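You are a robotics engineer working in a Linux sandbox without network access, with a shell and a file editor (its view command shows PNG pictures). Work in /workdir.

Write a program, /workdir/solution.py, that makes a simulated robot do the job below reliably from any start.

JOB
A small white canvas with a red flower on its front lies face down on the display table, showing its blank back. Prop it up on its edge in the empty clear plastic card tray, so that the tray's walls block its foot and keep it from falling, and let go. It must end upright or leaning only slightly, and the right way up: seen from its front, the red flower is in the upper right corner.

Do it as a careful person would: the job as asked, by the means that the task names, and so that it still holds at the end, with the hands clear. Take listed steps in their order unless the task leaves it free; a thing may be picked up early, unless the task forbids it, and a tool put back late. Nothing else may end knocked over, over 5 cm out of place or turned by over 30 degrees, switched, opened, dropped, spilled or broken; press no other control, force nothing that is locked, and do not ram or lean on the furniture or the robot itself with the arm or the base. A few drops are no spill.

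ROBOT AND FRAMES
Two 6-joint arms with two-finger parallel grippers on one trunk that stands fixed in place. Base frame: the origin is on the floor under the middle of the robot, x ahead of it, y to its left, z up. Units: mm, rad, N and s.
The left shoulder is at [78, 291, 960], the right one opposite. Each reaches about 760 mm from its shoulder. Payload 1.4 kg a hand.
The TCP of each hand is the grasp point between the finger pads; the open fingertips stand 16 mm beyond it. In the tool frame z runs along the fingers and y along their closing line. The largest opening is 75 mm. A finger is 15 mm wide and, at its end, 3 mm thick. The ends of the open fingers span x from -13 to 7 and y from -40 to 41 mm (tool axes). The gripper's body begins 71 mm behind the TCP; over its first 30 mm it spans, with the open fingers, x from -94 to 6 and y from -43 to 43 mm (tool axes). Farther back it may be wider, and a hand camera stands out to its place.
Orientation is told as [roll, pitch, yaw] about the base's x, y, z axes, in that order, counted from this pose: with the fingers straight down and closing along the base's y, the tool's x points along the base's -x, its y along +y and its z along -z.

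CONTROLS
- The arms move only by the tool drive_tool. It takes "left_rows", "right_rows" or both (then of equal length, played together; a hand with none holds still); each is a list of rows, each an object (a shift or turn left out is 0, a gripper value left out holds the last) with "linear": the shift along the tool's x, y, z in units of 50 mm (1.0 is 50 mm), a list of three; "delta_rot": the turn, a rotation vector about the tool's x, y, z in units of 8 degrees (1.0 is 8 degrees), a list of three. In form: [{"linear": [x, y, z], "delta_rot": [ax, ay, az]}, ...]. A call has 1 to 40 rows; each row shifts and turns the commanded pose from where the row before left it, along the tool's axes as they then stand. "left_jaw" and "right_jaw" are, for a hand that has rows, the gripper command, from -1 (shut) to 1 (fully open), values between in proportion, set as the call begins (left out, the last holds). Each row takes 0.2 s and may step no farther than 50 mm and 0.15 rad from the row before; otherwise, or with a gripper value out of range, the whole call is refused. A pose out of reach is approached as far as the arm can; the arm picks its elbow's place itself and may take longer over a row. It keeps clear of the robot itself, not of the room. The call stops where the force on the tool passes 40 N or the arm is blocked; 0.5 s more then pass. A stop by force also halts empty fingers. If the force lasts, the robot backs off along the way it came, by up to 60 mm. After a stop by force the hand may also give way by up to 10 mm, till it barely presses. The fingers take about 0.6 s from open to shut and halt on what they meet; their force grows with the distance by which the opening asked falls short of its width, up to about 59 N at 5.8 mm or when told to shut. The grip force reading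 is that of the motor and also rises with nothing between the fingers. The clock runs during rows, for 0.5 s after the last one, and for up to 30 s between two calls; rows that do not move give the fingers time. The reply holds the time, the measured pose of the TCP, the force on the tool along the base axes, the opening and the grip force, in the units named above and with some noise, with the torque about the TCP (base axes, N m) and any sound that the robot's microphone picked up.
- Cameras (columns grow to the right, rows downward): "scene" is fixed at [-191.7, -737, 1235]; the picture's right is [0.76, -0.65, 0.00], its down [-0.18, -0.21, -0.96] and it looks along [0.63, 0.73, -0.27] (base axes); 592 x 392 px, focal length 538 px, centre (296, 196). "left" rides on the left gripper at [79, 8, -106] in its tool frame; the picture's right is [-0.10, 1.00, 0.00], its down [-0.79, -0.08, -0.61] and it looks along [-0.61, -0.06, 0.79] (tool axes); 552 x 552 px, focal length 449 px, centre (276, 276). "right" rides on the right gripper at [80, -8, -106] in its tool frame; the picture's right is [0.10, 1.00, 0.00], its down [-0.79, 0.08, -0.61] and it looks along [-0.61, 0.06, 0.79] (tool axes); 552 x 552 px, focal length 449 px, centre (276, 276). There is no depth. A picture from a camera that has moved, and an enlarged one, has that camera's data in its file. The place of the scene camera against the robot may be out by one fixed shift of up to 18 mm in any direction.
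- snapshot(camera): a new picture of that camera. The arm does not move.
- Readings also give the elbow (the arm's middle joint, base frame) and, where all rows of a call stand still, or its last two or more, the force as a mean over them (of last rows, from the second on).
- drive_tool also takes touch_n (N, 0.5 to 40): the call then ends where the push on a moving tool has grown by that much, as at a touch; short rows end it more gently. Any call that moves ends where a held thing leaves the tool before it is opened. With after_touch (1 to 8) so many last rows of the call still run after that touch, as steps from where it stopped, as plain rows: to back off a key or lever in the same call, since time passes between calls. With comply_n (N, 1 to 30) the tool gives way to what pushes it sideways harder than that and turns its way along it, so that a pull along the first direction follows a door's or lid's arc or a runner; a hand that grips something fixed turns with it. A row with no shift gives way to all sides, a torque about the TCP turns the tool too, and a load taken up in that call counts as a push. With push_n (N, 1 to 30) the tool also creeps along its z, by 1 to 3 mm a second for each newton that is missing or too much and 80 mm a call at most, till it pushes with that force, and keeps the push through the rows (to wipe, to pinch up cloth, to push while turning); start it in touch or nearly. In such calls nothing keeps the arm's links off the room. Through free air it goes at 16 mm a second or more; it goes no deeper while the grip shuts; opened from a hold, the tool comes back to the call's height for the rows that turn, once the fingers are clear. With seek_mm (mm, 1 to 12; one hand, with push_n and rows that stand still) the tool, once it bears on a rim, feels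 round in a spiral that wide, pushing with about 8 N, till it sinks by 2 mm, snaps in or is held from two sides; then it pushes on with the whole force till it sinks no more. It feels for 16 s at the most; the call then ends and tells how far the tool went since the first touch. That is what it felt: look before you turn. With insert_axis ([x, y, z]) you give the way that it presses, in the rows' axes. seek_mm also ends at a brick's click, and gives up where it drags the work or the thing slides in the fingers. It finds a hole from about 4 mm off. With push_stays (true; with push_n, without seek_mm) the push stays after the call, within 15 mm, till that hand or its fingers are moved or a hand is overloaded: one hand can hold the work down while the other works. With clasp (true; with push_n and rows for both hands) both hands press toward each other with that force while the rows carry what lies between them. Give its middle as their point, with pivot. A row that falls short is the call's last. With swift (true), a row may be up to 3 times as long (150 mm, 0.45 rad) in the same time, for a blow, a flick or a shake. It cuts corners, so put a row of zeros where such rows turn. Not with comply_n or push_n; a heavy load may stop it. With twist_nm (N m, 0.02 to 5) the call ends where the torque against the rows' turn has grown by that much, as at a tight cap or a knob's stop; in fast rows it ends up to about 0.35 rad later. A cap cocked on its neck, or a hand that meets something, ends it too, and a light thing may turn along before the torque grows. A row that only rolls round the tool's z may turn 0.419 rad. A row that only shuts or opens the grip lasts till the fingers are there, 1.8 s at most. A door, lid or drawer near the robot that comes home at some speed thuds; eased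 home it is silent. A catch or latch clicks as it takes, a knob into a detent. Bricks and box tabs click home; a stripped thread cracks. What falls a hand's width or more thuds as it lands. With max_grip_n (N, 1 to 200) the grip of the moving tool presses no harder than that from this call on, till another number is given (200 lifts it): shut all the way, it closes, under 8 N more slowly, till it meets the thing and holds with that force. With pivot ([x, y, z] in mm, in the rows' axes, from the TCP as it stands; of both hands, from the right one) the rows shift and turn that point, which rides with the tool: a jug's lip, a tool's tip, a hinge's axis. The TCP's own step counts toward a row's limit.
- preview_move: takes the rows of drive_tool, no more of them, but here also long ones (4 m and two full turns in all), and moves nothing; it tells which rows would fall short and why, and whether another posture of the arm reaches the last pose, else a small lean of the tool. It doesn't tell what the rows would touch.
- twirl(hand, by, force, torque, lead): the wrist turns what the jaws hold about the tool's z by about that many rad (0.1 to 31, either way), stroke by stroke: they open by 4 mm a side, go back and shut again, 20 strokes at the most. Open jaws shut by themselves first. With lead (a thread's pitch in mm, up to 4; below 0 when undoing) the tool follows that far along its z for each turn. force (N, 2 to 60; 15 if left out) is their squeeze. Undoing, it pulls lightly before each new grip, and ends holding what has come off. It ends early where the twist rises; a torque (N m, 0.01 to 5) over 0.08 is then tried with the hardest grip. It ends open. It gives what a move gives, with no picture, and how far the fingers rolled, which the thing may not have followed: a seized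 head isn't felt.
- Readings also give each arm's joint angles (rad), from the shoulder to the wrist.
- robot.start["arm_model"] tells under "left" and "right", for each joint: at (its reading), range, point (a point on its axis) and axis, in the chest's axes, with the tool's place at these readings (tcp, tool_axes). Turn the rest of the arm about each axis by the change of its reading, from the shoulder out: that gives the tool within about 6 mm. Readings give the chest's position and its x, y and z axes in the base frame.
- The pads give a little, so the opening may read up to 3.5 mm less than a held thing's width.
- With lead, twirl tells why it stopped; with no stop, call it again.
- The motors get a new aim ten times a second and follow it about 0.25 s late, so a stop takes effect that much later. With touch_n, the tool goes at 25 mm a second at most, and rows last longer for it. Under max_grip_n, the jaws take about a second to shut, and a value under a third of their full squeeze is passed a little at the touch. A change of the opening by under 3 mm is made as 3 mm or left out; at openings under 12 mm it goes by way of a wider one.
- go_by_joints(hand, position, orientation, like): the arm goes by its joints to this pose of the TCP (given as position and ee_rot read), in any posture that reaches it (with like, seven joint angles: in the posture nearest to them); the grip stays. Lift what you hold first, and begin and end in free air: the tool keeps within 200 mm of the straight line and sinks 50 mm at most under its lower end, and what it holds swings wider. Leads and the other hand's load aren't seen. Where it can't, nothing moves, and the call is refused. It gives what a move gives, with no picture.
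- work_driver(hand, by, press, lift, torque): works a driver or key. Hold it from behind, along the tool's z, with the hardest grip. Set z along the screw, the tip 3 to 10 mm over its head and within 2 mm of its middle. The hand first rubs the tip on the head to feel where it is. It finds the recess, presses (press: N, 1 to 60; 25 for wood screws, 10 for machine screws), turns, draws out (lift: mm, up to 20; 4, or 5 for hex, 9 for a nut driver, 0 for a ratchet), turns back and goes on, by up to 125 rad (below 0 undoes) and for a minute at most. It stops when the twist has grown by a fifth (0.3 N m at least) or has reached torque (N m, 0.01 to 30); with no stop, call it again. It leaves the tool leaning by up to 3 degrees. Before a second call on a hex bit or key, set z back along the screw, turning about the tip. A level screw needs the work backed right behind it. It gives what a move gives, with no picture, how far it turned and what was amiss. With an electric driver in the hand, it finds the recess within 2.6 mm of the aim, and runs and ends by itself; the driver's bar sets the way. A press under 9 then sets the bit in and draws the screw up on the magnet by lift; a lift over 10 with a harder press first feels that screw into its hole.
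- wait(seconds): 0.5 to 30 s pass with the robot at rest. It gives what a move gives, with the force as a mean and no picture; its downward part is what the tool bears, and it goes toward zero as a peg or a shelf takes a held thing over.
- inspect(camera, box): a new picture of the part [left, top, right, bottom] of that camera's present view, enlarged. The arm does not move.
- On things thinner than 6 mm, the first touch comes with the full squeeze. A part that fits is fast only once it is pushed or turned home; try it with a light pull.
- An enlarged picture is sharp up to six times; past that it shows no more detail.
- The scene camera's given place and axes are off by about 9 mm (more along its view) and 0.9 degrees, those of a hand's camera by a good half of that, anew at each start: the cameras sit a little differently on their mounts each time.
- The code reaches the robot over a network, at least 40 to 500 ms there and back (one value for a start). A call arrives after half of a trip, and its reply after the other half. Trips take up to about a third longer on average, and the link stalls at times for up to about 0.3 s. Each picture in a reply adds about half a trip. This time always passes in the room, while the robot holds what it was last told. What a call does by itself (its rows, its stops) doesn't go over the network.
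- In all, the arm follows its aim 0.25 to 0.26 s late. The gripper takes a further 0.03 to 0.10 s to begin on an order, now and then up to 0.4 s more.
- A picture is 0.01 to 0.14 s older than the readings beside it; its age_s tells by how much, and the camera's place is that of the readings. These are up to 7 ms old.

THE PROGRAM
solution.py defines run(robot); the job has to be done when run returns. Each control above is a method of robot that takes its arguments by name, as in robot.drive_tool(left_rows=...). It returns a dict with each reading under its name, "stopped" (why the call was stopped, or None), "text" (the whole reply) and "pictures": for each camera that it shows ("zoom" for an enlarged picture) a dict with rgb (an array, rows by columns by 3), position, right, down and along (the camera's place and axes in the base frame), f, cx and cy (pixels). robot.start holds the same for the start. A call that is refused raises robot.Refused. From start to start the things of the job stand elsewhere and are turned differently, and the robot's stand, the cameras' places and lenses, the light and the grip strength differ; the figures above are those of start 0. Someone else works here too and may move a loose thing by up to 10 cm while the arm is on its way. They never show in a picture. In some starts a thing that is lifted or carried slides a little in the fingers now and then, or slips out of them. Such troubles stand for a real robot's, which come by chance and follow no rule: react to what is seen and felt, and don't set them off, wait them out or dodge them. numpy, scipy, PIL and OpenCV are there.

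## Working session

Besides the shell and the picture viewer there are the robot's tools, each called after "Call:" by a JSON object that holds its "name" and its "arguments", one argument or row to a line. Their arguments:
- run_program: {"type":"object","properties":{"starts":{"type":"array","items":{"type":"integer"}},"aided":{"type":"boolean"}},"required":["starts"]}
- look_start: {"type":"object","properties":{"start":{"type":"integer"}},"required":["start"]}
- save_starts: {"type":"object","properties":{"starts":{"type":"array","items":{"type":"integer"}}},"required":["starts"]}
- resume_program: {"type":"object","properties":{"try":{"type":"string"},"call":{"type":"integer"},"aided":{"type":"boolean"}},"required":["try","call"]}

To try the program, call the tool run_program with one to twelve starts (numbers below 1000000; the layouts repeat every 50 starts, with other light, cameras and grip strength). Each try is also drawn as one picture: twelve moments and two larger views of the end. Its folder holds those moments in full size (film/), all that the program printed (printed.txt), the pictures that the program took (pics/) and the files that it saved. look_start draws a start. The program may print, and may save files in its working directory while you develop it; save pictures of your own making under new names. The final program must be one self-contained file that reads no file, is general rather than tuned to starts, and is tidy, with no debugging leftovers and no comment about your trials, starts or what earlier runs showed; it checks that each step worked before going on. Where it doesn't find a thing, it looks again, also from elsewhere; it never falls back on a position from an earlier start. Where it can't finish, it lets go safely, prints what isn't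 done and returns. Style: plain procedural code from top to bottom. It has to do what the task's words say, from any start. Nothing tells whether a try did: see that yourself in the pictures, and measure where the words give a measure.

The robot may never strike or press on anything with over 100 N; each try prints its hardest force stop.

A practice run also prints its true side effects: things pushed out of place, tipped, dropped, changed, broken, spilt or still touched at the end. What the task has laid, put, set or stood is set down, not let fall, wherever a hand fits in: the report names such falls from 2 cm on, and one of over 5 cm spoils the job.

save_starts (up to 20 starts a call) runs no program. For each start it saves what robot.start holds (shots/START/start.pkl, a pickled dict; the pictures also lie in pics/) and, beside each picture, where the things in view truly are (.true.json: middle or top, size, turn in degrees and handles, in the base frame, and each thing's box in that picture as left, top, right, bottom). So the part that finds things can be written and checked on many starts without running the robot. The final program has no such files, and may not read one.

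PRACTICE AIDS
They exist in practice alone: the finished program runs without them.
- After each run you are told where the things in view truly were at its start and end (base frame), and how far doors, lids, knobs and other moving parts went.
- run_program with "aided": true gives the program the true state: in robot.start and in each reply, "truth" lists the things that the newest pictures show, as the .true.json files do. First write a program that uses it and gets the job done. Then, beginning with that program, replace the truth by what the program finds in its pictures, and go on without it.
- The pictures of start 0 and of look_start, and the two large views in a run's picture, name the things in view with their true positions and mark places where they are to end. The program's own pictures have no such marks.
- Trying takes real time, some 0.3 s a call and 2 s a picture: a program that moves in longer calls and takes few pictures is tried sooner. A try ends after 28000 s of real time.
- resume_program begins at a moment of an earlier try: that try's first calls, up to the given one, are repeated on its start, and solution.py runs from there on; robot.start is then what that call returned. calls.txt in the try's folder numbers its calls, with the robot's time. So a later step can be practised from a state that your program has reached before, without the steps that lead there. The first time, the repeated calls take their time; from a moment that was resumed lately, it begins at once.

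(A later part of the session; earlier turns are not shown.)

Call:
{"name": "run_program", "arguments": {
  "starts": [1003,1057,1112,1168,1222,1278,1330,1387,1444,1499]
}}

```text
start 1003: the program ran to its end; ended at 196 s after 86 calls; force stops 0; side effects: none; picture: runs/058_start1003/film.png
truly, at the start (base frame, mm): red flower canvas middle [592.0, -19.0, 752.0], turned 180.0 degrees; right card tray top [611.0, -166.0, 742.0], turned -167.0 degrees; black loop flower middle [614.0, -413.0, 836.0], turned -89.0 degrees; contact card bundle middle [611.0, -289.0, 773.0], turned -104.0 degrees; right acrylic card tray middle [611.0, -166.0, 785.0], turned -167.0 degrees; picture sign middle [664.0, -302.0, 826.0], turned -104.0 degrees; business card stand middle [611.0, -289.0, 760.0], turned -104.0 degrees; small clear bottle middle [634.0, -438.0, 789.0], turned -90.0 degrees
truly, at the end (base frame, mm): red flower canvas middle [607.0, -162.0, 804.0], turned -167.0 degrees; right card tray top [607.0, -167.0, 742.0], turned -167.0 degrees; workshop flyer pad middle [693.0, 152.0, 887.0], turned -95.0 degrees; clipboard middle [696.0, 152.0, 889.0], turned -95.0 degrees; clipboard clip middle [738.0, 149.0, 1015.0], turned to -1.1 degrees (shut -3.0, open 25.0); black loop flower middle [614.0, -413.0, 836.0], turned -89.0 degrees; wire easel middle [709.0, 151.0, 834.0], turned -95.0 degrees; contact card bundle middle [611.0, -289.0, 773.0], turned -104.0 degrees; picture sign middle [664.0, -302.0, 826.0], turned -104.0 degrees; business card stand middle [611.0, -289.0, 760.0], turned -104.0 degrees; small clear bottle middle [634.0, -438.0, 789.0], turned -90.0 degrees; right acrylic card tray middle [607.0, -167.0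, 785.0], turned -167.0 degrees; mixed rose bunch middle [773.0, -416.0, 955.0], turned -90.0 degrees; gold-necked bottle middle [776.0, -436.0, 869.0], turned -90.0 degrees
truly, parts that move: clipboard clip turns from -3 (shut) to 25 (open) degrees: -1.1 at the start, -1.1 to -1.1 on the way, -1.1 at the end; card spinner carousel turns from 0 (shut) to 360 (open) degrees: 0 at the start, 0 to 0 on the way, 0 at the end
Done: the canvas stands upright in the tray.

start 1057: the program ran to its end; ended at 210 s after 108 calls; force stops 0; side effects: none; picture: runs/058_start1057/film.png
truly, at the start (base frame, mm): red flower canvas middle [593.0, 31.0, 752.0], turned 180.0 degrees; right card tray top [600.0, -105.0, 742.0], turned 144.0 degrees; black loop flower middle [614.0, -363.0, 836.0], turned -89.0 degrees; contact card bundle middle [611.0, -239.0, 773.0], turned -104.0 degrees; right acrylic card tray middle [600.0, -105.0, 785.0], turned 144.0 degrees; picture sign middle [664.0, -252.0, 826.0], turned -104.0 degrees; business card stand middle [611.0, -239.0, 760.0], turned -104.0 degrees; small clear bottle middle [634.0, -388.0, 789.0], turned -90.0 degrees
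truly, at the end (base frame, mm): red flower canvas middle [602.0, -99.0, 804.0], turned 145.0 degrees; right card tray top [597.0, -101.0, 742.0], turned 145.0 degrees; black loop flower middle [614.0, -363.0, 836.0], turned -89.0 degrees; workshop flyer pad middle [693.0, 202.0, 887.0], turned -95.0 degrees; clipboard middle [696.0, 202.0, 889.0], turned -95.0 degrees; clipboard clip middle [738.0, 199.0, 1015.0], turned to -1.1 degrees (shut -3.0, open 25.0); wire easel middle [709.0, 201.0, 834.0], turned -95.0 degrees; contact card bundle middle [611.0, -239.0, 773.0], turned -104.0 degrees; small clear bottle middle [634.0, -388.0, 789.0], turned -90.0 degrees; picture sign middle [664.0, -252.0, 826.0], turned -104.0 degrees; business card stand middle [611.0, -239.0, 760.0], turned -104.0 degrees; mixed rose bunch middle [773.0, -366.0, 955.0], turned -90.0 degrees; right acrylic card tray middle [597.0, -101.0, 785.0], turned 145.0 degrees; gold-necked bottle middle [776.0, -386.0, 869.0], turned -90.0 degrees
truly, parts that move: clipboard clip turns from -3 (shut) to 25 (open) degrees: -1.1 at the start, -1.1 to -1.1 on the way, -1.1 at the end
Setback: the canvas slid in the fingers.
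Setback: the canvas slid in the fingers.
Done: the canvas stands upright in the tray.

start 1112: the program ran to its end; ended at 174 s after 86 calls; force stops 0; side effects: none; picture: runs/058_start1112/film.png
truly, at the start (base frame, mm): red flower canvas middle [643.0, 31.0, 752.0], turned 180.0 degrees; right card tray top [663.0, -94.0, 742.0], turned 2.0 degrees; right acrylic card tray middle [663.0, -94.0, 785.0], turned 2.0 degrees; contact card bundle middle [661.0, -239.0, 773.0], turned -104.0 degrees; black loop flower middle [664.0, -363.0, 836.0], turned -89.0 degrees; business card stand middle [661.0, -239.0, 760.0], turned -104.0 degrees; picture sign middle [714.0, -252.0, 826.0], turned -104.0 degrees
truly, at the end (base frame, mm): red flower canvas middle [664.0, -101.0, 804.0], turned -178.0 degrees; right card tray top [661.0, -95.0, 742.0], turned 2.0 degrees; workshop flyer pad middle [743.0, 202.0, 887.0], turned -95.0 degrees; clipboard middle [746.0, 202.0, 889.0], turned -95.0 degrees; clipboard clip middle [788.0, 199.0, 1015.0], turned to -1.1 degrees (shut -3.0, open 25.0); wire flower middle [680.0, 369.0, 762.0], turned -90.0 degrees; black loop flower middle [664.0, -363.0, 836.0], turned -89.0 degrees; wire easel middle [759.0, 201.0, 834.0], turned -95.0 degrees; contact card bundle middle [661.0, -239.0, 773.0], turned -104.0 degrees; small clear bottle middle [684.0, -388.0, 789.0], turned -90.0 degrees; picture sign middle [714.0, -252.0, 826.0], turned -104.0 degrees; business card stand middle [661.0, -239.0, 760.0], turned -104.0 degrees; teal flower card middle [899.0, 381.0, 867.0], turned -90.0 degrees; mixed rose bunch middle [823.0, -366.0, 955.0], turned -90.0 degrees
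truly, parts that move: clipboard clip turns from -3 (shut) to 25 (open) degrees: -1.1 at the start, -1.1 to -1.1 on the way, -1.1 at the end
Done: the canvas stands upright in the tray.

start 1168: the program ran to its end; ended at 189 s after 86 calls; force stops 0; side effects: none; picture: runs/058_start1168/film.png
truly, at the start (base frame, mm): red flower canvas middle [593.0, 81.0, 752.0], turned 180.0 degrees; right card tray top [638.0, -52.0, 742.0], turned -4.0 degrees; black loop flower middle [614.0, -313.0, 836.0], turned -89.0 degrees; contact card bundle middle [611.0, -189.0, 773.0], turned -104.0 degrees; picture sign middle [664.0, -202.0, 826.0], turned -104.0 degrees; business card stand middle [611.0, -189.0, 760.0], turned -104.0 degrees; right acrylic card tray middle [638.0, -52.0, 785.0], turned -4.0 degrees
truly, at the end (base frame, mm): red flower canvas middle [636.0, -49.0, 804.0], turned 176.0 degrees; right card tray top [633.0, -51.0, 742.0], turned -4.0 degrees; workshop flyer pad middle [693.0, 252.0, 887.0], turned -95.0 degrees; clipboard middle [696.0, 252.0, 889.0], turned -95.0 degrees; black loop flower middle [614.0, -313.0, 836.0], turned -89.0 degrees; clipboard clip middle [738.0, 249.0, 1015.0], turned to -1.1 degrees (shut -3.0, open 25.0); wire flower middle [630.0, 419.0, 762.0], turned -90.0 degrees; wire flower middle [580.0, 516.0, 771.0], turned -102.0 degrees; wire easel middle [709.0, 251.0, 834.0], turned -95.0 degrees; small clear bottle middle [634.0, -338.0, 789.0], turned -90.0 degrees; contact card bundle middle [611.0, -189.0, 773.0], turned -104.0 degrees; picture sign middle [664.0, -202.0, 826.0], turned -104.0 degrees; green flower card middle [825.0, 489.0, 1019.0], turned -90.0 degrees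; potted scarlet roses middle [635.0, 609.0, 813.0], turned -90.0 degrees; business card stand middle [611.0, -189.0, 760.0], turned -104.0 degrees; mixed rose bunch middle [773.0, -316.0, 955.0], turned -90.0 degrees
truly, parts that move: clipboard clip turns from -3 (shut) to 25 (open) degrees: -1.1 at the start, -1.1 to -1.1 on the way, -1.1 at the end
Done: the canvas stands upright in the tray.

start 1222: the program ran to its end; ended at 173 s after 87 calls; force stops 0; side effects: none; picture: runs/058_start1222/film.png
truly, at the start (base frame, mm): red flower canvas middle [593.0, 31.0, 752.0], turned 180.0 degrees; right card tray top [602.0, -112.0, 742.0], turned 8.0 degrees; right acrylic card tray middle [602.0, -112.0, 785.0], turned 8.0 degrees; contact card bundle middle [611.0, -239.0, 773.0], turned -104.0 degrees; black loop flower middle [614.0, -363.0, 836.0], turned -89.0 degrees; picture sign middle [664.0, -252.0, 826.0], turned -104.0 degrees; business card stand middle [611.0, -239.0, 760.0], turned -104.0 degrees
truly, at the end (base frame, mm): red flower canvas middle [602.0, -118.0, 804.0], turned -172.0 degrees; right card tray top [598.0, -113.0, 742.0], turned 8.0 degrees; workshop flyer pad middle [693.0, 202.0, 887.0], turned -95.0 degrees; clipboard middle [696.0, 202.0, 889.0], turned -95.0 degrees; clipboard clip middle [738.0, 199.0, 1015.0], turned to -1.1 degrees (shut -3.0, open 25.0); black loop flower middle [614.0, -363.0, 836.0], turned -89.0 degrees; wire flower middle [630.0, 369.0, 762.0], turned -90.0 degrees; wire flower middle [580.0, 466.0, 771.0], turned -102.0 degrees; wire easel middle [709.0, 201.0, 834.0], turned -95.0 degrees; contact card bundle middle [611.0, -239.0, 773.0], turned -104.0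 degrees; picture sign middle [664.0, -252.0, 826.0], turned -104.0 degrees; small clear bottle middle [634.0, -388.0, 789.0], turned -90.0 degrees; green flower card middle [825.0, 439.0, 1019.0], turned -90.0 degrees; business card stand middle [611.0, -239.0, 760.0], turned -104.0 degrees; potted scarlet roses middle [635.0, 559.0, 813.0], turned -90.0 degrees; pink flower card middle [849.0, 381.0, 1107.0], turned -90.0 degrees
truly, parts that move: clipboard clip turns from -3 (shut) to 25 (open) degrees: -1.1 at the start, -1.1 to -1.1 on the way, -1.1 at the end
Done: the canvas stands upright in the tray.

start 1278: the program ran to its end; ended at 194 s after 87 calls; force stops 0; side effects: none; picture: runs/058_start1278/film.png
truly, at the start (base frame, mm): red flower canvas middle [593.0, 31.0, 752.0], turned 180.0 degrees; right card tray top [629.0, -104.0, 742.0], turned 92.0 degrees; black loop flower middle [614.0, -363.0, 836.0], turned -89.0 degrees; contact card bundle middle [611.0, -239.0, 773.0], turned -104.0 degrees; right acrylic card tray middle [629.0, -104.0, 785.0], turned 92.0 degrees; picture sign middle [664.0, -252.0, 826.0], turned -104.0 degrees; business card stand middle [611.0, -239.0, 760.0], turned -104.0 degrees
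truly, at the end (base frame, mm): red flower canvas middle [624.0, -99.0, 804.0], turned -101.0 degrees; right card tray top [623.0, -100.0, 742.0], turned 85.0 degrees; black loop flower middle [614.0, -363.0, 836.0], turned -89.0 degrees; workshop flyer pad middle [693.0, 202.0, 887.0], turned -95.0 degrees; clipboard middle [696.0, 202.0, 889.0], turned -95.0 degrees; contact card bundle middle [611.0, -239.0, 773.0], turned -104.0 degrees; picture sign middle [664.0, -252.0, 826.0], turned -104.0 degrees; small clear bottle middle [634.0, -388.0, 789.0], turned -90.0 degrees; clipboard clip middle [738.0, 199.0, 1015.0], turned to -1.1 degrees (shut -3.0, open 25.0); business card stand middle [611.0, -239.0, 760.0], turned -104.0 degrees; wire easel middle [709.0, 201.0, 834.0], turned -95.0 degrees; mixed rose bunch middle [773.0, -366.0, 955.0], turned -90.0 degrees; right acrylic card tray middle [623.0, -100.0, 785.0], turned 85.0 degrees; gold-necked bottle middle [776.0, -386.0, 869.0], turned -90.0 degrees
truly, parts that move: clipboard clip turns from -3 (shut) to 25 (open) degrees: -1.1 at the start, -1.1 to -1.1 on the way, -1.1 at the end
Done: the canvas stands upright in the tray.

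start 1330: the program ran to its end; ended at 164 s after 76 calls; force stops 0; side effects: none; picture: runs/058_start1330/film.png
truly, at the start (base frame, mm): red flower canvas middle [592.0, 81.0, 752.0], turned 180.0 degrees; right card tray top [630.0, -64.0, 742.0], turned 4.0 degrees; contact card bundle middle [612.0, -189.0, 773.0], turned -104.0 degrees; picture sign middle [664.0, -202.0, 826.0], turned -104.0 degrees; right acrylic card tray middle [630.0, -64.0, 785.0], turned 4.0 degrees; business card stand middle [612.0, -189.0, 760.0], turned -104.0 degrees; workshop flyer pad middle [693.0, 253.0, 887.0], turned -95.0 degrees; clipboard middle [696.0, 252.0, 889.0], turned -95.0 degrees; clipboard clip middle [738.0, 249.0, 1015.0], turned to -1.1 degrees (shut -3.0, open 25.0); small clear bottle middle [634.0, -338.0, 789.0], turned -90.0 degrees
truly, at the end (base frame, mm): red flower canvas middle [630.0, -65.0, 804.0], turned -176.0 degrees; right card tray top [627.0, -64.0, 742.0], turned 4.0 degrees; workshop flyer pad middle [693.0, 253.0, 887.0], turned -95.0 degrees; clipboard middle [696.0, 252.0, 889.0], turned -95.0 degrees; clipboard clip middle [738.0, 249.0, 1015.0], turned to -1.1 degrees (shut -3.0, open 25.0); black loop flower middle [614.0, -313.0, 836.0], turned -89.0 degrees; wire easel middle [709.0, 251.0, 834.0], turned -95.0 degrees; small clear bottle middle [634.0, -338.0, 789.0], turned -90.0 degrees; contact card bundle middle [612.0, -189.0, 773.0], turned -104.0 degrees; picture sign middle [664.0, -202.0, 826.0], turned -104.0 degrees; business card stand middle [612.0, -189.0, 760.0], turned -104.0 degrees; mixed rose bunch middle [773.0, -316.0, 955.0], turned -90.0 degrees; gold-necked bottle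 middle [777.0, -336.0, 869.0], turned -90.0 degrees
truly, parts that move: clipboard clip turns from -3 (shut) to 25 (open) degrees: -1.1 at the start, -1.1 to -1.1 on the way, -1.1 at the end; card spinner carousel turns from 0 (shut) to 360 (open) degrees: 0 at the start, 0 to 0 on the way, 0 at the end
Done: the canvas stands upright in the tray.

start 1387: the program ran to its end; ended at 156 s after 76 calls; force stops 0; side effects: none; picture: runs/058_start1387/film.png
truly, at the start (base frame, mm): red flower canvas middle [592.0, 31.0, 752.0], turned -180.0 degrees; right card tray top [701.0, -60.0, 742.0], turned 1.0 degrees; black loop flower middle [614.0, -363.0, 836.0], turned -89.0 degrees; contact card bundle middle [611.0, -239.0, 773.0], turned -104.0 degrees; workshop flyer pad middle [693.0, 202.0, 887.0], turned -95.0 degrees; clipboard middle [697.0, 202.0, 889.0], turned -95.0 degrees; picture sign middle [664.0, -252.0, 826.0], turned -104.0 degrees; business card stand middle [611.0, -239.0, 760.0], turned -104.0 degrees; clipboard clip middle [738.0, 199.0, 1015.0], turned to -1.1 degrees (shut -3.0, open 25.0)
truly, at the end (base frame, mm): red flower canvas middle [703.0, -68.0, 804.0], turned -179.0 degrees; right card tray top [700.0, -61.0, 742.0], turned 1.0 degrees; workshop flyer pad middle [693.0, 202.0, 887.0], turned -95.0 degrees; clipboard middle [696.0, 202.0, 889.0], turned -95.0 degrees; clipboard clip middle [738.0, 199.0, 1015.0], turned to -1.1 degrees (shut -3.0, open 25.0); black loop flower middle [614.0, -363.0, 836.0], turned -89.0 degrees; wire flower middle [630.0, 369.0, 762.0], turned -90.0 degrees; wire flower middle [580.0, 466.0, 771.0], turned -102.0 degrees; wire easel middle [709.0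, 201.0, 834.0], turned -95.0 degrees; green flower card middle [825.0, 439.0, 1019.0], turned -90.0 degrees; potted scarlet roses middle [635.0, 559.0, 813.0], turned -90.0 degrees; contact card bundle middle [611.0, -239.0, 773.0], turned -104.0 degrees; small clear bottle middle [634.0, -388.0, 789.0], turned -90.0 degrees; picture sign middle [664.0, -252.0, 826.0], turned -104.0 degrees; pink flower card middle [849.0, 381.0, 1107.0], turned -90.0 degrees; business card stand middle [611.0, -239.0, 760.0], turned -104.0 degrees
truly, parts that move: clipboard clip turns from -3 (shut) to 25 (open) degrees: -1.1 at the start, -1.1 to -1.1 on the way, -1.1 at the end
Done: the canvas stands upright in the tray.

start 1444: the program ran to its end; ended at 172 s after 76 calls; force stops 0; side effects: none; picture: runs/058_start1444/film.png
truly, at the start (base frame, mm): red flower canvas middle [592.0, 81.0, 752.0], turned -180.0 degrees; right card tray top [701.0, -10.0, 742.0], turned 1.0 degrees; workshop flyer pad middle [693.0, 252.0, 887.0], turned -95.0 degrees; clipboard middle [697.0, 252.0, 889.0], turned -95.0 degrees; black loop flower middle [614.0, -313.0, 836.0], turned -89.0 degrees; contact card bundle middle [611.0, -189.0, 773.0], turned -104.0 degrees
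truly, at the end (base frame, mm): red flower canvas middle [703.0, -16.0, 804.0], turned -180.0 degrees; right card tray top [700.0, -11.0, 742.0], turned 1.0 degrees; workshop flyer pad middle [693.0, 252.0, 887.0], turned -95.0 degrees; clipboard middle [696.0, 252.0, 889.0], turned -95.0 degrees; black loop flower middle [614.0, -313.0, 836.0], turned -89.0 degrees; wire flower middle [630.0, 419.0, 762.0], turned -90.0 degrees; wire easel middle [709.0, 251.0, 834.0], turned -95.0 degrees; wire flower middle [580.0, 516.0, 771.0], turned -102.0 degrees; small clear bottle middle [634.0, -338.0, 789.0], turned -90.0 degrees; green flower card middle [825.0, 489.0, 1019.0], turned -90.0 degrees; potted scarlet roses middle [635.0, 609.0, 813.0], turned -90.0 degrees; contact card bundle middle [611.0, -189.0, 773.0], turned -104.0 degrees; picture sign middle [664.0, -202.0, 826.0], turned -104.0 degrees; business card stand middle [611.0, -189.0, 760.0], turned -104.0 degrees; mixed rose bunch middle [773.0, -316.0, 955.0], turned -90.0 degrees; green and yellow flower card middle [904.0, 383.0, 1019.0], turned 30.0 degrees
truly, parts that move: clipboard clip turns from -3 (shut) to 25 (open) degrees: -1.1 at the start, -1.1 to -1.1 on the way, -1.1 at the end
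Done: the canvas stands upright in the tray.

start 1499: the program ran to its end; ended at 205 s after 97 calls; force stops 0; side effects: none; picture: runs/058_start1499/film.png
truly, at the start (base frame, mm): red flower canvas middle [592.0, 31.0, 752.0], turned -180.0 degrees; right card tray top [701.0, -60.0, 742.0], turned 1.0 degrees; black loop flower middle [614.0, -363.0, 836.0], turned -89.0 degrees; contact card bundle middle [611.0, -239.0, 773.0], turned -104.0 degrees; picture sign middle [664.0, -252.0, 826.0], turned -104.0 degrees; business card stand middle [611.0, -239.0, 760.0], turned -104.0 degrees; workshop flyer pad middle [693.0, 202.0, 887.0], turned -95.0 degrees; clipboard middle [697.0, 202.0, 889.0], turned -95.0 degrees; clipboard clip middle [738.0, 199.0, 1015.0], turned to -1.1 degrees (shut -3.0, open 25.0)
truly, at the end (base frame, mm): red flower canvas middle [703.0, -71.0, 804.0], turned -180.0 degrees; right card tray top [701.0, -61.0, 742.0], turned 1.0 degrees; workshop flyer pad middle [693.0, 202.0, 887.0], turned -95.0 degrees; clipboard middle [696.0, 202.0, 889.0], turned -95.0 degrees; clipboard clip middle [738.0, 199.0, 1015.0], turned to -1.1 degrees (shut -3.0, open 25.0); black loop flower middle [614.0, -363.0, 836.0], turned -89.0 degrees; wire flower middle [630.0, 369.0, 762.0], turned -90.0 degrees; wire easel middle [709.0, 201.0, 834.0], turned -95.0 degrees; wire flower middle [580.0, 466.0, 771.0], turned -102.0 degrees; green flower card middle [825.0, 439.0, 1019.0], turned -90.0 degrees; contact card bundle middle [611.0, -239.0, 773.0], turned -104.0 degrees; picture sign middle [664.0, -252.0, 826.0], turned -104.0 degrees; small clear bottle middle [634.0, -388.0, 789.0], turned -90.0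 degrees; pink flower card middle [849.0, 381.0, 1107.0], turned -90.0 degrees; business card stand middle [611.0, -239.0, 760.0], turned -104.0 degrees; potted scarlet roses middle [635.0, 559.0, 813.0], turned -90.0 degrees
truly, parts that move: clipboard clip turns from -3 (shut) to 25 (open) degrees: -1.1 at the start, -1.1 to -1.1 on the way, -1.1 at the end; card spinner carousel turns from 0 (shut) to 360 (open) degrees: 0 at the start, 0 to 0 on the way, 0 at the end
Setback: the canvas slid in the fingers.
Done: the canvas stands upright in the tray.
```

```bash
cd /workdir/dev; ls ../runs/058_start1003/pics | tail -8; cat > sheet.py <<'EOF'
import glob,sys,cv2,numpy as np,os
ims=[]
for d in sorted(glob.glob(f'/workdir/runs/{sys.argv[1]}_start*')):
    z=sorted(glob.glob(d+'/pics/*zoom*.png'),key=lambda p:int(os.path.basename(p).split('_')[0]))
    im=cv2.resize(cv2.imread(z[-1])[::-1,::-1].copy(),(300,300),interpolation=cv2.INTER_AREA)
    cv2.putText(im,d.split('start')[1],(4,20),0,.7,(0,255,255),2); ims.append(im)
while len(ims)%5: ims.append(ims[0]*0)
cv2.imwrite('/tmp/sheet.png',np.vstack([np.hstack(ims[i:i+5]) for i in range(0,len(ims),5)]))
EOF
python sheet.py 058
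```

```text
108_zoom.json
108_zoom.png
109_left.json
109_left.png
110_zoom.json
110_zoom.png
111_zoom.json
111_zoom.png
```

View /tmp/sheet.png

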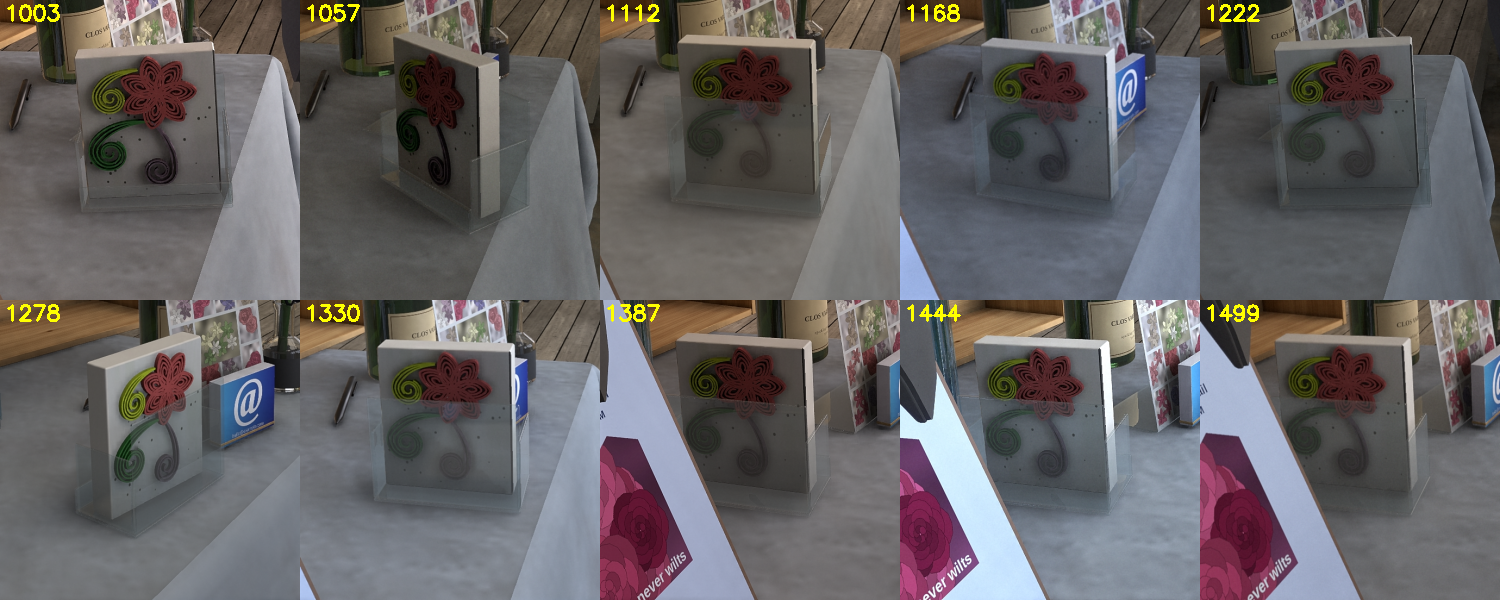

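Call:
{"name": "run_program", "arguments": {
  "starts": [2005,2061,2125,2191,2201,2273,2316,2385,2409,2481]
}}

```text
start 2005: the program ran to its end; ended at 250 s after 103 calls; force stops 0; side effects: none; picture: runs/059_start2005/film.png
truly, at the start (base frame, mm): red flower canvas middle [643.0, 31.0, 752.0], turned 180.0 degrees; right card tray top [640.0, -105.0, 742.0], turned 88.0 degrees; right acrylic card tray middle [640.0, -105.0, 785.0], turned 88.0 degrees; black loop flower middle [664.0, -363.0, 836.0], turned -89.0 degrees; contact card bundle middle [661.0, -239.0, 773.0], turned -104.0 degrees; workshop flyer pad middle [743.0, 202.0, 887.0], turned -95.0 degrees; clipboard middle [747.0, 202.0, 889.0], turned -95.0 degrees
truly, at the end (base frame, mm): red flower canvas middle [649.0, -107.0, 804.0], turned -100.0 degrees; right card tray top [642.0, -108.0, 742.0], turned 85.0 degrees; black loop flower middle [664.0, -363.0, 836.0], turned -89.0 degrees; wire flower middle [630.0, 466.0, 771.0], turned -102.0 degrees; contact card bundle middle [661.0, -239.0, 773.0], turned -104.0 degrees; small clear bottle middle [684.0, -388.0, 789.0], turned -90.0 degrees; picture sign middle [714.0, -252.0, 826.0], turned -104.0 degrees; wire flower middle [680.0, 369.0, 762.0], turned -90.0 degrees; business card stand middle [661.0, -239.0, 760.0], turned -104.0 degrees; workshop flyer pad middle [743.0, 202.0, 887.0], turned -95.0 degrees; clipboard middle [746.0, 202.0, 889.0], turned -95.0 degrees; right acrylic card tray middle [642.0, -108.0, 785.0], turned 85.0 degrees; potted scarlet roses middle [685.0, 559.0, 813.0], turned -90.0 degrees; clipboard clip middle [788.0, 199.0, 1015.0], turned to -1.1 degrees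 (shut -3.0, open 25.0); mixed rose bunch middle [823.0, -366.0, 955.0], turned -90.0 degrees
truly, parts that move: clipboard clip turns from -3 (shut) to 25 (open) degrees: -1.1 at the start, -1.1 to -1.1 on the way, -1.1 at the end
Setback: the canvas was not seen upright in the tray.
Done: the canvas stands upright in the tray.

start 2061: the program ran to its end; ended at 194 s after 87 calls; force stops 0; side effects: none; picture: runs/059_start2061/film.png
truly, at the start (base frame, mm): red flower canvas middle [592.0, -19.0, 752.0], turned 180.0 degrees; right card tray top [661.0, -154.0, 742.0], turned 90.0 degrees; contact card bundle middle [611.0, -289.0, 773.0], turned -104.0 degrees; black loop flower middle [614.0, -413.0, 836.0], turned -89.0 degrees; business card stand middle [611.0, -289.0, 760.0], turned -104.0 degrees; picture sign middle [664.0, -302.0, 826.0], turned -104.0 degrees; right acrylic card tray middle [661.0, -154.0, 785.0], turned 90.0 degrees
truly, at the end (base frame, mm): red flower canvas middle [667.0, -151.0, 804.0], turned -99.0 degrees; right card tray top [657.0, -152.0, 742.0], turned 85.0 degrees; black loop flower middle [614.0, -413.0, 836.0], turned -89.0 degrees; workshop flyer pad middle [693.0, 152.0, 887.0], turned -95.0 degrees; clipboard middle [696.0, 152.0, 889.0], turned -95.0 degrees; contact card bundle middle [611.0, -289.0, 773.0], turned -104.0 degrees; picture sign middle [666.0, -303.0, 826.0], turned -103.0 degrees; clipboard clip middle [738.0, 149.0, 1015.0], turned to -1.1 degrees (shut -3.0, open 25.0); business card stand middle [611.0, -289.0, 760.0], turned -104.0 degrees; wire flower middle [630.0, 319.0, 762.0], turned -90.0 degrees; small clear bottle middle [634.0, -438.0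, 789.0], turned -90.0 degrees; wire flower middle [580.0, 416.0, 771.0], turned -102.0 degrees; wire easel middle [709.0, 151.0, 834.0], turned -95.0 degrees; mixed rose bunch middle [773.0, -416.0, 955.0], turned -90.0 degrees; right acrylic card tray middle [657.0, -152.0, 785.0], turned 85.0 degrees; potted scarlet roses middle [635.0, 509.0, 813.0], turned -90.0 degrees
truly, parts that move: clipboard clip turns from -3 (shut) to 25 (open) degrees: -1.1 at the start, -1.1 to -1.1 on the way, -1.1 at the end
Done: the canvas stands upright in the tray.

start 2125: the program ran to its end; ended at 205 s after 107 calls; force stops 0; side effects: none; picture: runs/059_start2125/film.png
truly, at the start (base frame, mm): red flower canvas middle [642.0, 81.0, 752.0], turned -180.0 degrees; right card tray top [751.0, -10.0, 742.0], turned 1.0 degrees; black loop flower middle [664.0, -313.0, 836.0], turned -89.0 degrees; contact card bundle middle [661.0, -189.0, 773.0], turned -104.0 degrees; business card stand middle [661.0, -189.0, 760.0], turned -104.0 degrees; picture sign middle [714.0, -202.0, 826.0], turned -104.0 degrees
truly, at the end (base frame, mm): red flower canvas middle [740.0, -14.0, 804.0], turned -178.0 degrees; right card tray top [739.0, -13.0, 742.0], turned 0.0 degrees; wire flower middle [680.0, 419.0, 762.0], turned -90.0 degrees; wire flower middle [630.0, 516.0, 771.0], turned -102.0 degrees; workshop flyer pad middle [743.0, 252.0, 887.0], turned -95.0 degrees; clipboard middle [746.0, 252.0, 889.0], turned -95.0 degrees; clipboard clip middle [788.0, 249.0, 1015.0], turned to -1.1 degrees (shut -3.0, open 25.0); black loop flower middle [664.0, -313.0, 836.0], turned -89.0 degrees; wire easel middle [759.0, 251.0, 834.0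], turned -95.0 degrees; potted scarlet roses middle [685.0, 609.0, 813.0], turned -90.0 degrees; green flower card middle [875.0, 489.0, 1019.0], turned -90.0 degrees; small clear bottle middle [684.0, -338.0, 789.0], turned -90.0 degrees; contact card bundle middle [661.0, -189.0, 773.0], turned -104.0 degrees; picture sign middle [714.0, -202.0, 826.0], turned -104.0 degrees; pink flower card middle [899.0, 431.0, 1107.0], turned -90.0 degrees; business card stand middle [661.0, -189.0, 760.0], turned -104.0 degrees
truly, parts that move: clipboard clip turns from -3 (shut) to 25 (open) degrees: -1.1 at the start, -1.1 to -1.1 on the way, -1.1 at the end; card spinner carousel turns from 0 (shut) to 360 (open) degrees: 0 at the start, 0 to 0 on the way, 0 at the end
Done: the canvas stands upright in the tray.

start 2191: the program ran to its end; ended at 179 s after 85 calls; force stops 0; side effects: none; picture: runs/059_start2191/film.png
truly, at the start (base frame, mm): red flower canvas middle [592.0, -19.0, 752.0], turned -180.0 degrees; right card tray top [701.0, -110.0, 742.0], turned 1.0 degrees; black loop flower middle [614.0, -413.0, 836.0], turned -89.0 degrees; contact card bundle middle [611.0, -289.0, 773.0], turned -104.0 degrees; picture sign middle [664.0, -302.0, 826.0], turned -104.0 degrees; business card stand middle [611.0, -289.0, 760.0], turned -104.0 degrees
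truly, at the end (base frame, mm): red flower canvas middle [702.0, -118.0, 804.0], turned -179.0 degrees; right card tray top [699.0, -111.0, 742.0], turned 2.0 degrees; workshop flyer pad middle [693.0, 152.0, 887.0], turned -95.0 degrees; clipboard middle [696.0, 152.0, 889.0], turned -95.0 degrees; clipboard clip middle [738.0, 149.0, 1015.0], turned to -1.1 degrees (shut -3.0, open 25.0); black loop flower middle [614.0, -413.0, 836.0], turned -89.0 degrees; wire flower middle [580.0, 416.0, 771.0], turned -102.0 degrees; wire easel middle [709.0, 151.0, 834.0], turned -95.0 degrees; contact card bundle middle [611.0, -289.0, 773.0], turned -104.0 degrees; picture sign middle [664.0, -302.0, 826.0], turned -104.0 degrees; green flower card middle [825.0, 389.0, 1019.0], turned -90.0 degrees; potted scarlet roses middle [635.0, 509.0, 813.0], turned -90.0 degrees; business card stand middle [611.0, -289.0, 760.0], turned -104.0 degrees; small clear bottle middle [634.0, -438.0, 789.0], turned -90.0 degrees; pink flower card middle [849.0, 331.0, 1107.0], turned -90.0 degrees; card spinner carousel middle [895.0, 359.0, 1022.0], turned to 0.0 degrees (shut 0.0, open 360.0)
truly, parts that move: clipboard clip turns from -3 (shut) to 25 (open) degrees: -1.1 at the start, -1.1 to -1.1 on the way, -1.1 at the end; card spinner carousel turns from 0 (shut) to 360 (open) degrees: 0 at the start, 0 to 0 on the way, 0 at the end
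Done: the canvas stands upright in the tray.

start 2201: the program ran to its end; ended at 185 s after 87 calls; force stops 0; side effects: none; picture: runs/059_start2201/film.png
truly, at the start (base frame, mm): red flower canvas middle [593.0, 81.0, 752.0], turned 180.0 degrees; right card tray top [608.0, -35.0, 742.0], turned 9.0 degrees; black loop flower middle [614.0, -313.0, 836.0], turned -89.0 degrees; contact card bundle middle [611.0, -189.0, 773.0], turned -104.0 degrees; right acrylic card tray middle [608.0, -35.0, 785.0], turned 9.0 degrees; picture sign middle [664.0, -202.0, 826.0], turned -104.0 degrees; business card stand middle [611.0, -189.0, 760.0], turned -104.0 degrees; small clear bottle middle [634.0, -338.0, 789.0], turned -90.0 degrees
truly, at the end (base frame, mm): red flower canvas middle [607.0, -41.0, 804.0], turned -172.0 degrees; right card tray top [604.0, -37.0, 742.0], turned 8.0 degrees; workshop flyer pad middle [693.0, 252.0, 887.0], turned -95.0 degrees; clipboard middle [696.0, 252.0, 889.0], turned -95.0 degrees; wire flower middle [630.0, 419.0, 762.0], turned -90.0 degrees; clipboard clip middle [738.0, 249.0, 1015.0], turned to -1.1 degrees (shut -3.0, open 25.0); black loop flower middle [614.0, -313.0, 836.0], turned -89.0 degrees; wire flower middle [580.0, 516.0, 771.0], turned -102.0 degrees; wire easel middle [709.0, 251.0, 834.0], turned -95.0 degrees; potted scarlet roses middle [635.0, 609.0, 813.0], turned -90.0 degrees; small clear bottle middle [634.0, -338.0, 789.0], turned -90.0 degrees; green flower card middle [825.0, 489.0, 1019.0], turned -90.0 degrees; contact card bundle middle [611.0, -189.0, 773.0], turned -104.0 degrees; picture sign middle [664.0, -202.0, 826.0], turned -104.0 degrees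; business card stand middle [611.0, -189.0, 760.0], turned -104.0 degrees; pink flower card middle [849.0, 431.0, 1107.0], turned -90.0 degrees
truly, parts that move: clipboard clip turns from -3 (shut) to 25 (open) degrees: -1.1 at the start, -1.1 to -1.1 on the way, -1.1 at the end
Done: the canvas stands upright in the tray.

start 2273: the program ran to its end; ended at 154 s after 75 calls; force stops 0; side effects: none; picture: runs/059_start2273/film.png
truly, at the start (base frame, mm): red flower canvas middle [593.0, 31.0, 752.0], turned 180.0 degrees; right card tray top [607.0, -97.0, 742.0], turned 178.0 degrees; black loop flower middle [614.0, -363.0, 836.0], turned -89.0 degrees; workshop flyer pad middle [693.0, 202.0, 887.0], turned -95.0 degrees; clipboard middle [697.0, 202.0, 889.0], turned -95.0 degrees; right acrylic card tray middle [607.0, -97.0, 785.0], turned 178.0 degrees; contact card bundle middle [611.0, -239.0, 773.0], turned -104.0 degrees; picture sign middle [664.0, -252.0, 826.0], turned -104.0 degrees; business card stand middle [611.0, -239.0, 760.0], turned -104.0 degrees; clipboard clip middle [738.0, 199.0, 1015.0], turned to -1.1 degrees (shut -3.0, open 25.0); wire easel middle [709.0, 201.0, 834.0], turned -95.0 degrees
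truly, at the end (base frame, mm): red flower canvas middle [605.0, -90.0, 804.0], turned 177.0 degrees; right card tray top [602.0, -96.0, 742.0], turned 177.0 degrees; black loop flower middle [614.0, -363.0, 836.0], turned -89.0 degrees; workshop flyer pad middle [693.0, 202.0, 887.0], turned -95.0 degrees; clipboard middle [696.0, 202.0, 889.0], turned -95.0 degrees; clipboard clip middle [738.0, 199.0, 1015.0], turned to -1.1 degrees (shut -3.0, open 25.0); wire flower middle [630.0, 369.0, 762.0], turned -90.0 degrees; wire easel middle [709.0, 201.0, 834.0], turned -95.0 degrees; contact card bundle middle [611.0, -239.0, 773.0], turned -104.0 degrees; small clear bottle middle [634.0, -388.0, 789.0], turned -90.0 degrees; picture sign middle [664.0, -252.0, 826.0], turned -104.0 degrees; business card stand middle [611.0, -239.0, 760.0], turned -104.0 degrees; mixed rose bunch middle [773.0, -366.0, 955.0], turned -90.0 degrees; right acrylic card tray middle [602.0, -96.0, 785.0], turned 177.0 degrees; gold-necked bottle middle [776.0, -386.0, 869.0], turned -90.0 degrees
truly, parts that move: clipboard clip turns from -3 (shut) to 25 (open) degrees: -1.1 at the start, -1.1 to -1.1 on the way, -1.1 at the end; card spinner carousel turns from 0 (shut) to 360 (open) degrees: 0 at the start, 0 to 0 on the way, 0 at the end
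Done: the canvas stands upright in the tray.

start 2316: the program ran to its end; ended at 180 s after 90 calls; force stops 0; side effects: none; picture: runs/059_start2316/film.png
truly, at the start (base frame, mm): red flower canvas middle [642.0, 81.0, 752.0], turned 180.0 degrees; right card tray top [679.0, -60.0, 742.0], turned -149.0 degrees; black loop flower middle [664.0, -313.0, 836.0], turned -89.0 degrees; contact card bundle middle [662.0, -189.0, 773.0], turned -104.0 degrees; business card stand middle [662.0, -189.0, 760.0], turned -104.0 degrees; picture sign middle [714.0, -202.0, 826.0], turned -104.0 degrees; right acrylic card tray middle [679.0, -60.0, 785.0], turned -149.0 degrees
truly, at the end (base frame, mm): red flower canvas middle [675.0, -57.0, 804.0], turned -149.0 degrees; right card tray top [677.0, -62.0, 742.0], turned -149.0 degrees; workshop flyer pad middle [743.0, 253.0, 887.0], turned -95.0 degrees; clipboard middle [746.0, 252.0, 889.0], turned -95.0 degrees; black loop flower middle [664.0, -313.0, 836.0], turned -89.0 degrees; clipboard clip middle [788.0, 249.0, 1015.0], turned to -1.1 degrees (shut -3.0, open 25.0); wire flower middle [680.0, 419.0, 762.0], turned -90.0 degrees; wire flower middle [630.0, 516.0, 771.0], turned -102.0 degrees; wire easel middle [759.0, 251.0, 834.0], turned -95.0 degrees; small clear bottle middle [684.0, -338.0, 789.0], turned -90.0 degrees; contact card bundle middle [662.0, -189.0, 773.0], turned -104.0 degrees; picture sign middle [714.0, -202.0, 826.0], turned -104.0 degrees; business card stand middle [662.0, -189.0, 760.0], turned -104.0 degrees; potted scarlet roses middle [685.0, 609.0, 813.0], turned -90.0 degrees; green flower card middle [875.0, 489.0, 1019.0], turned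 -90.0 degrees; mixed rose bunch middle [823.0, -316.0, 955.0], turned -90.0 degrees
truly, parts that move: clipboard clip turns from -3 (shut) to 25 (open) degrees: -1.1 at the start, -1.1 to -1.1 on the way, -1.1 at the end
Done: the canvas stands upright in the tray.

start 2385: the program ran to its end; ended at 189 s after 91 calls; force stops 0; side effects: none; picture: runs/059_start2385/film.png
truly, at the start (base frame, mm): red flower canvas middle [592.0, 81.0, 752.0], turned -180.0 degrees; right card tray top [701.0, -10.0, 742.0], turned 1.0 degrees; workshop flyer pad middle [693.0, 253.0, 887.0], turned -95.0 degrees; clipboard middle [696.0, 252.0, 889.0], turned -95.0 degrees; clipboard clip middle [738.0, 249.0, 1015.0], turned to -1.1 degrees (shut -3.0, open 25.0); wire easel middle [709.0, 251.0, 834.0], turned -95.0 degrees; wire flower middle [630.0, 419.0, 762.0], turned -90.0 degrees; black loop flower middle [614.0, -313.0, 836.0], turned -89.0 degrees; contact card bundle middle [612.0, -189.0, 773.0], turned -104.0 degrees
truly, at the end (base frame, mm): red flower canvas middle [703.0, -13.0, 804.0], turned -179.0 degrees; right card tray top [701.0, -10.0, 742.0], turned 2.0 degrees; workshop flyer pad middle [693.0, 253.0, 887.0], turned -95.0 degrees; clipboard middle [696.0, 252.0, 889.0], turned -95.0 degrees; clipboard clip middle [738.0, 249.0, 1015.0], turned to -1.1 degrees (shut -3.0, open 25.0); black loop flower middle [614.0, -313.0, 836.0], turned -89.0 degrees; wire flower middle [630.0, 419.0, 762.0], turned -90.0 degrees; wire flower middle [580.0, 516.0, 771.0], turned -102.0 degrees; wire easel middle [709.0, 251.0, 834.0], turned -95.0 degrees; green flower card middle [825.0, 489.0, 1019.0], turned -90.0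 degrees; potted scarlet roses middle [635.0, 609.0, 813.0], turned -90.0 degrees; small clear bottle middle [634.0, -338.0, 789.0], turned -90.0 degrees; contact card bundle middle [612.0, -189.0, 773.0], turned -104.0 degrees; picture sign middle [664.0, -202.0, 826.0], turned -104.0 degrees; pink flower card middle [849.0, 431.0, 1107.0], turned -90.0 degrees; business card stand middle [612.0, -189.0, 760.0], turned -104.0 degrees
truly, parts that move: clipboard clip turns from -3 (shut) to 25 (open) degrees: -1.1 at the start, -1.1 to -1.1 on the way, -1.1 at the end
Done: the canvas stands upright in the tray.

start 2409: the program ran to its end; ended at 172 s after 87 calls; force stops 0; side effects: none; picture: runs/059_start2409/film.png
truly, at the start (base frame, mm): red flower canvas middle [643.0, 31.0, 752.0], turned 180.0 degrees; right card tray top [674.0, -111.0, 742.0], turned 7.0 degrees; right acrylic card tray middle [674.0, -111.0, 785.0], turned 7.0 degrees; contact card bundle middle [661.0, -239.0, 773.0], turned -104.0 degrees; black loop flower middle [664.0, -363.0, 836.0], turned -89.0 degrees; business card stand middle [661.0, -239.0, 760.0], turned -104.0 degrees; picture sign middle [714.0, -252.0, 826.0], turned -104.0 degrees
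truly, at the end (base frame, mm): red flower canvas middle [674.0, -113.0, 804.0], turned -172.0 degrees; right card tray top [671.0, -114.0, 742.0], turned 7.0 degrees; workshop flyer pad middle [743.0, 202.0, 887.0], turned -95.0 degrees; clipboard middle [746.0, 202.0, 889.0], turned -95.0 degrees; clipboard clip middle [788.0, 199.0, 1015.0], turned to -1.1 degrees (shut -3.0, open 25.0); wire easel middle [759.0, 201.0, 834.0], turned -95.0 degrees; wire flower middle [680.0, 369.0, 762.0], turned -90.0 degrees; black loop flower middle [664.0, -363.0, 836.0], turned -89.0 degrees; wire flower middle [630.0, 466.0, 771.0], turned -102.0 degrees; green flower card middle [875.0, 439.0, 1019.0], turned -90.0 degrees; contact card bundle middle [661.0, -239.0, 773.0], turned -104.0 degrees; small clear bottle middle [684.0, -388.0, 789.0], turned -90.0 degrees; picture sign middle [714.0, -252.0, 826.0], turned -104.0 degrees; potted scarlet roses middle [685.0, 559.0, 813.0], turned -90.0 degrees; pink flower card middle [899.0, 381.0, 1107.0], turned -90.0 degrees; business card stand middle [661.0, -239.0, 760.0], turned -104.0 degrees
truly, parts that move: clipboard clip turns from -3 (shut) to 25 (open) degrees: -1.1 at the start, -1.1 to -1.1 on the way, -1.1 at the end
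Done: the canvas stands upright in the tray.

start 2481: the program ran to its end; ended at 196 s after 89 calls; force stops 0; side effects: none; picture: runs/059_start2481/film.png
truly, at the start (base frame, mm): red flower canvas middle [643.0, 31.0, 752.0], turned 180.0 degrees; right card tray top [668.0, -119.0, 742.0], turned -14.0 degrees; wire flower middle [630.0, 466.0, 771.0], turned -102.0 degrees; contact card bundle middle [661.0, -239.0, 773.0], turned -104.0 degrees; black loop flower middle [664.0, -363.0, 836.0], turned -89.0 degrees; right acrylic card tray middle [668.0, -119.0, 785.0], turned -14.0 degrees; business card stand middle [661.0, -239.0, 760.0], turned -104.0 degrees; picture sign middle [714.0, -252.0, 826.0], turned -104.0 degrees
truly, at the end (base frame, mm): red flower canvas middle [666.0, -120.0, 804.0], turned 168.0 degrees; right card tray top [664.0, -117.0, 742.0], turned -13.0 degrees; workshop flyer pad middle [743.0, 202.0, 887.0], turned -95.0 degrees; clipboard middle [746.0, 202.0, 889.0], turned -95.0 degrees; clipboard clip middle [788.0, 199.0, 1015.0], turned to -1.1 degrees (shut -3.0, open 25.0); wire easel middle [759.0, 201.0, 834.0], turned -95.0 degrees; wire flower middle [680.0, 369.0, 762.0], turned -90.0 degrees; black loop flower middle [664.0, -363.0, 836.0], turned -89.0 degrees; contact card bundle middle [661.0, -239.0, 773.0], turned -104.0 degrees; teal flower card middle [899.0, 381.0, 867.0], turned -90.0 degrees; small clear bottle middle [684.0, -388.0, 789.0], turned -90.0 degrees; picture sign middle [714.0, -252.0, 826.0], turned -104.0 degrees; business card stand middle [661.0, -239.0, 760.0], turned -104.0 degrees; green and yellow flower card middle [954.0, 333.0, 1019.0],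 turned 30.0 degrees; card spinner carousel middle [945.0, 409.0, 1022.0], turned to 0.0 degrees (shut 0.0, open 360.0); mixed rose bunch middle [823.0, -366.0, 955.0], turned -90.0 degrees
truly, parts that move: clipboard clip turns from -3 (shut) to 25 (open) degrees: -1.1 at the start, -1.1 to -1.1 on the way, -1.1 at the end; card spinner carousel turns from 0 (shut) to 360 (open) degrees: 0 at the start, 0 to 0 on the way, 0 at the end
Done: the canvas stands upright in the tray.
```

```bash
cd /workdir/dev; sed -i "s/im=cv2.resize(cv2.imread(z\[-1\])/k=-3 if d.endswith('2005') and len(sys.argv)>2 else -1\n    im=cv2.resize(cv2.imread(z[k])/" sheet.py; python sheet.py 059; ls ../runs/059_start2005/pics/*.png | xargs -n1 basename | tail -14 | tr '\n' ' '; cmp main.py ../solution.py && echo same
```

```text
096_zoom.png 098_zoom.png 100_zoom.png 103_zoom.png 105_zoom.png 107_zoom.png 110_zoom.png 116_zoom.png 117_left.png 118_zoom.png 119_zoom.png 127_right.png 128_zoom.png 129_zoom.png same
```

View /tmp/sheet.png

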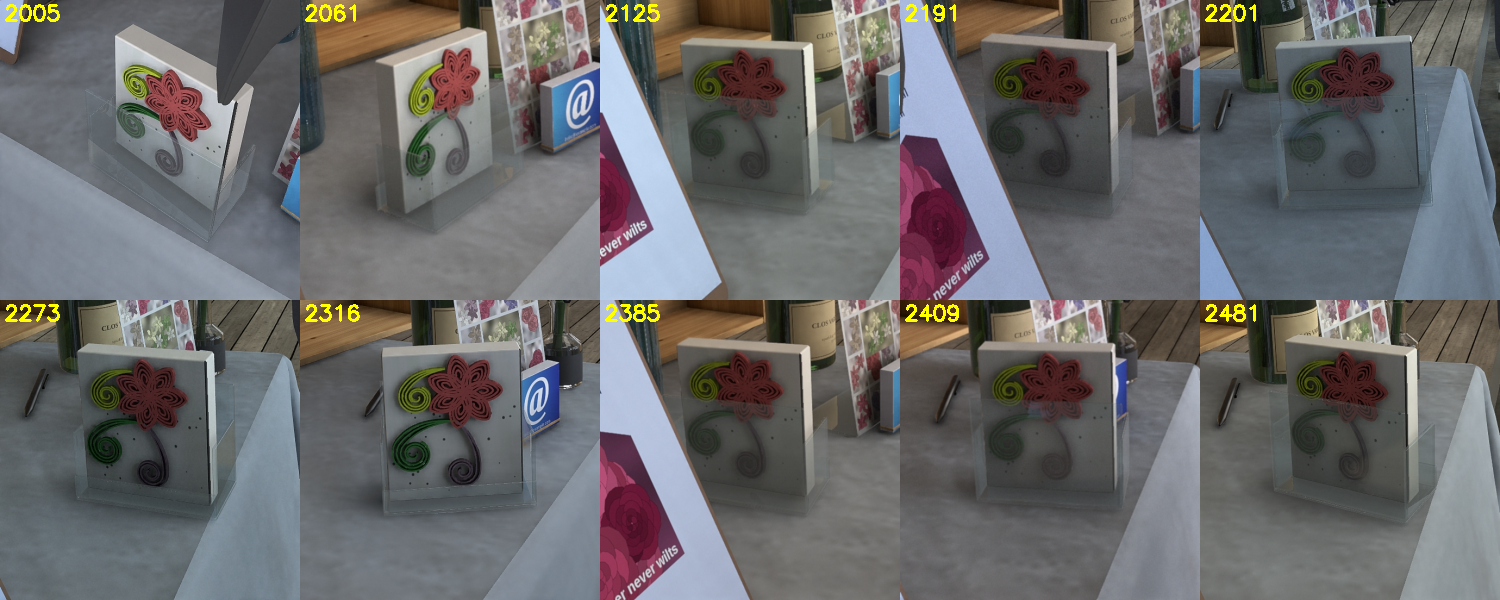

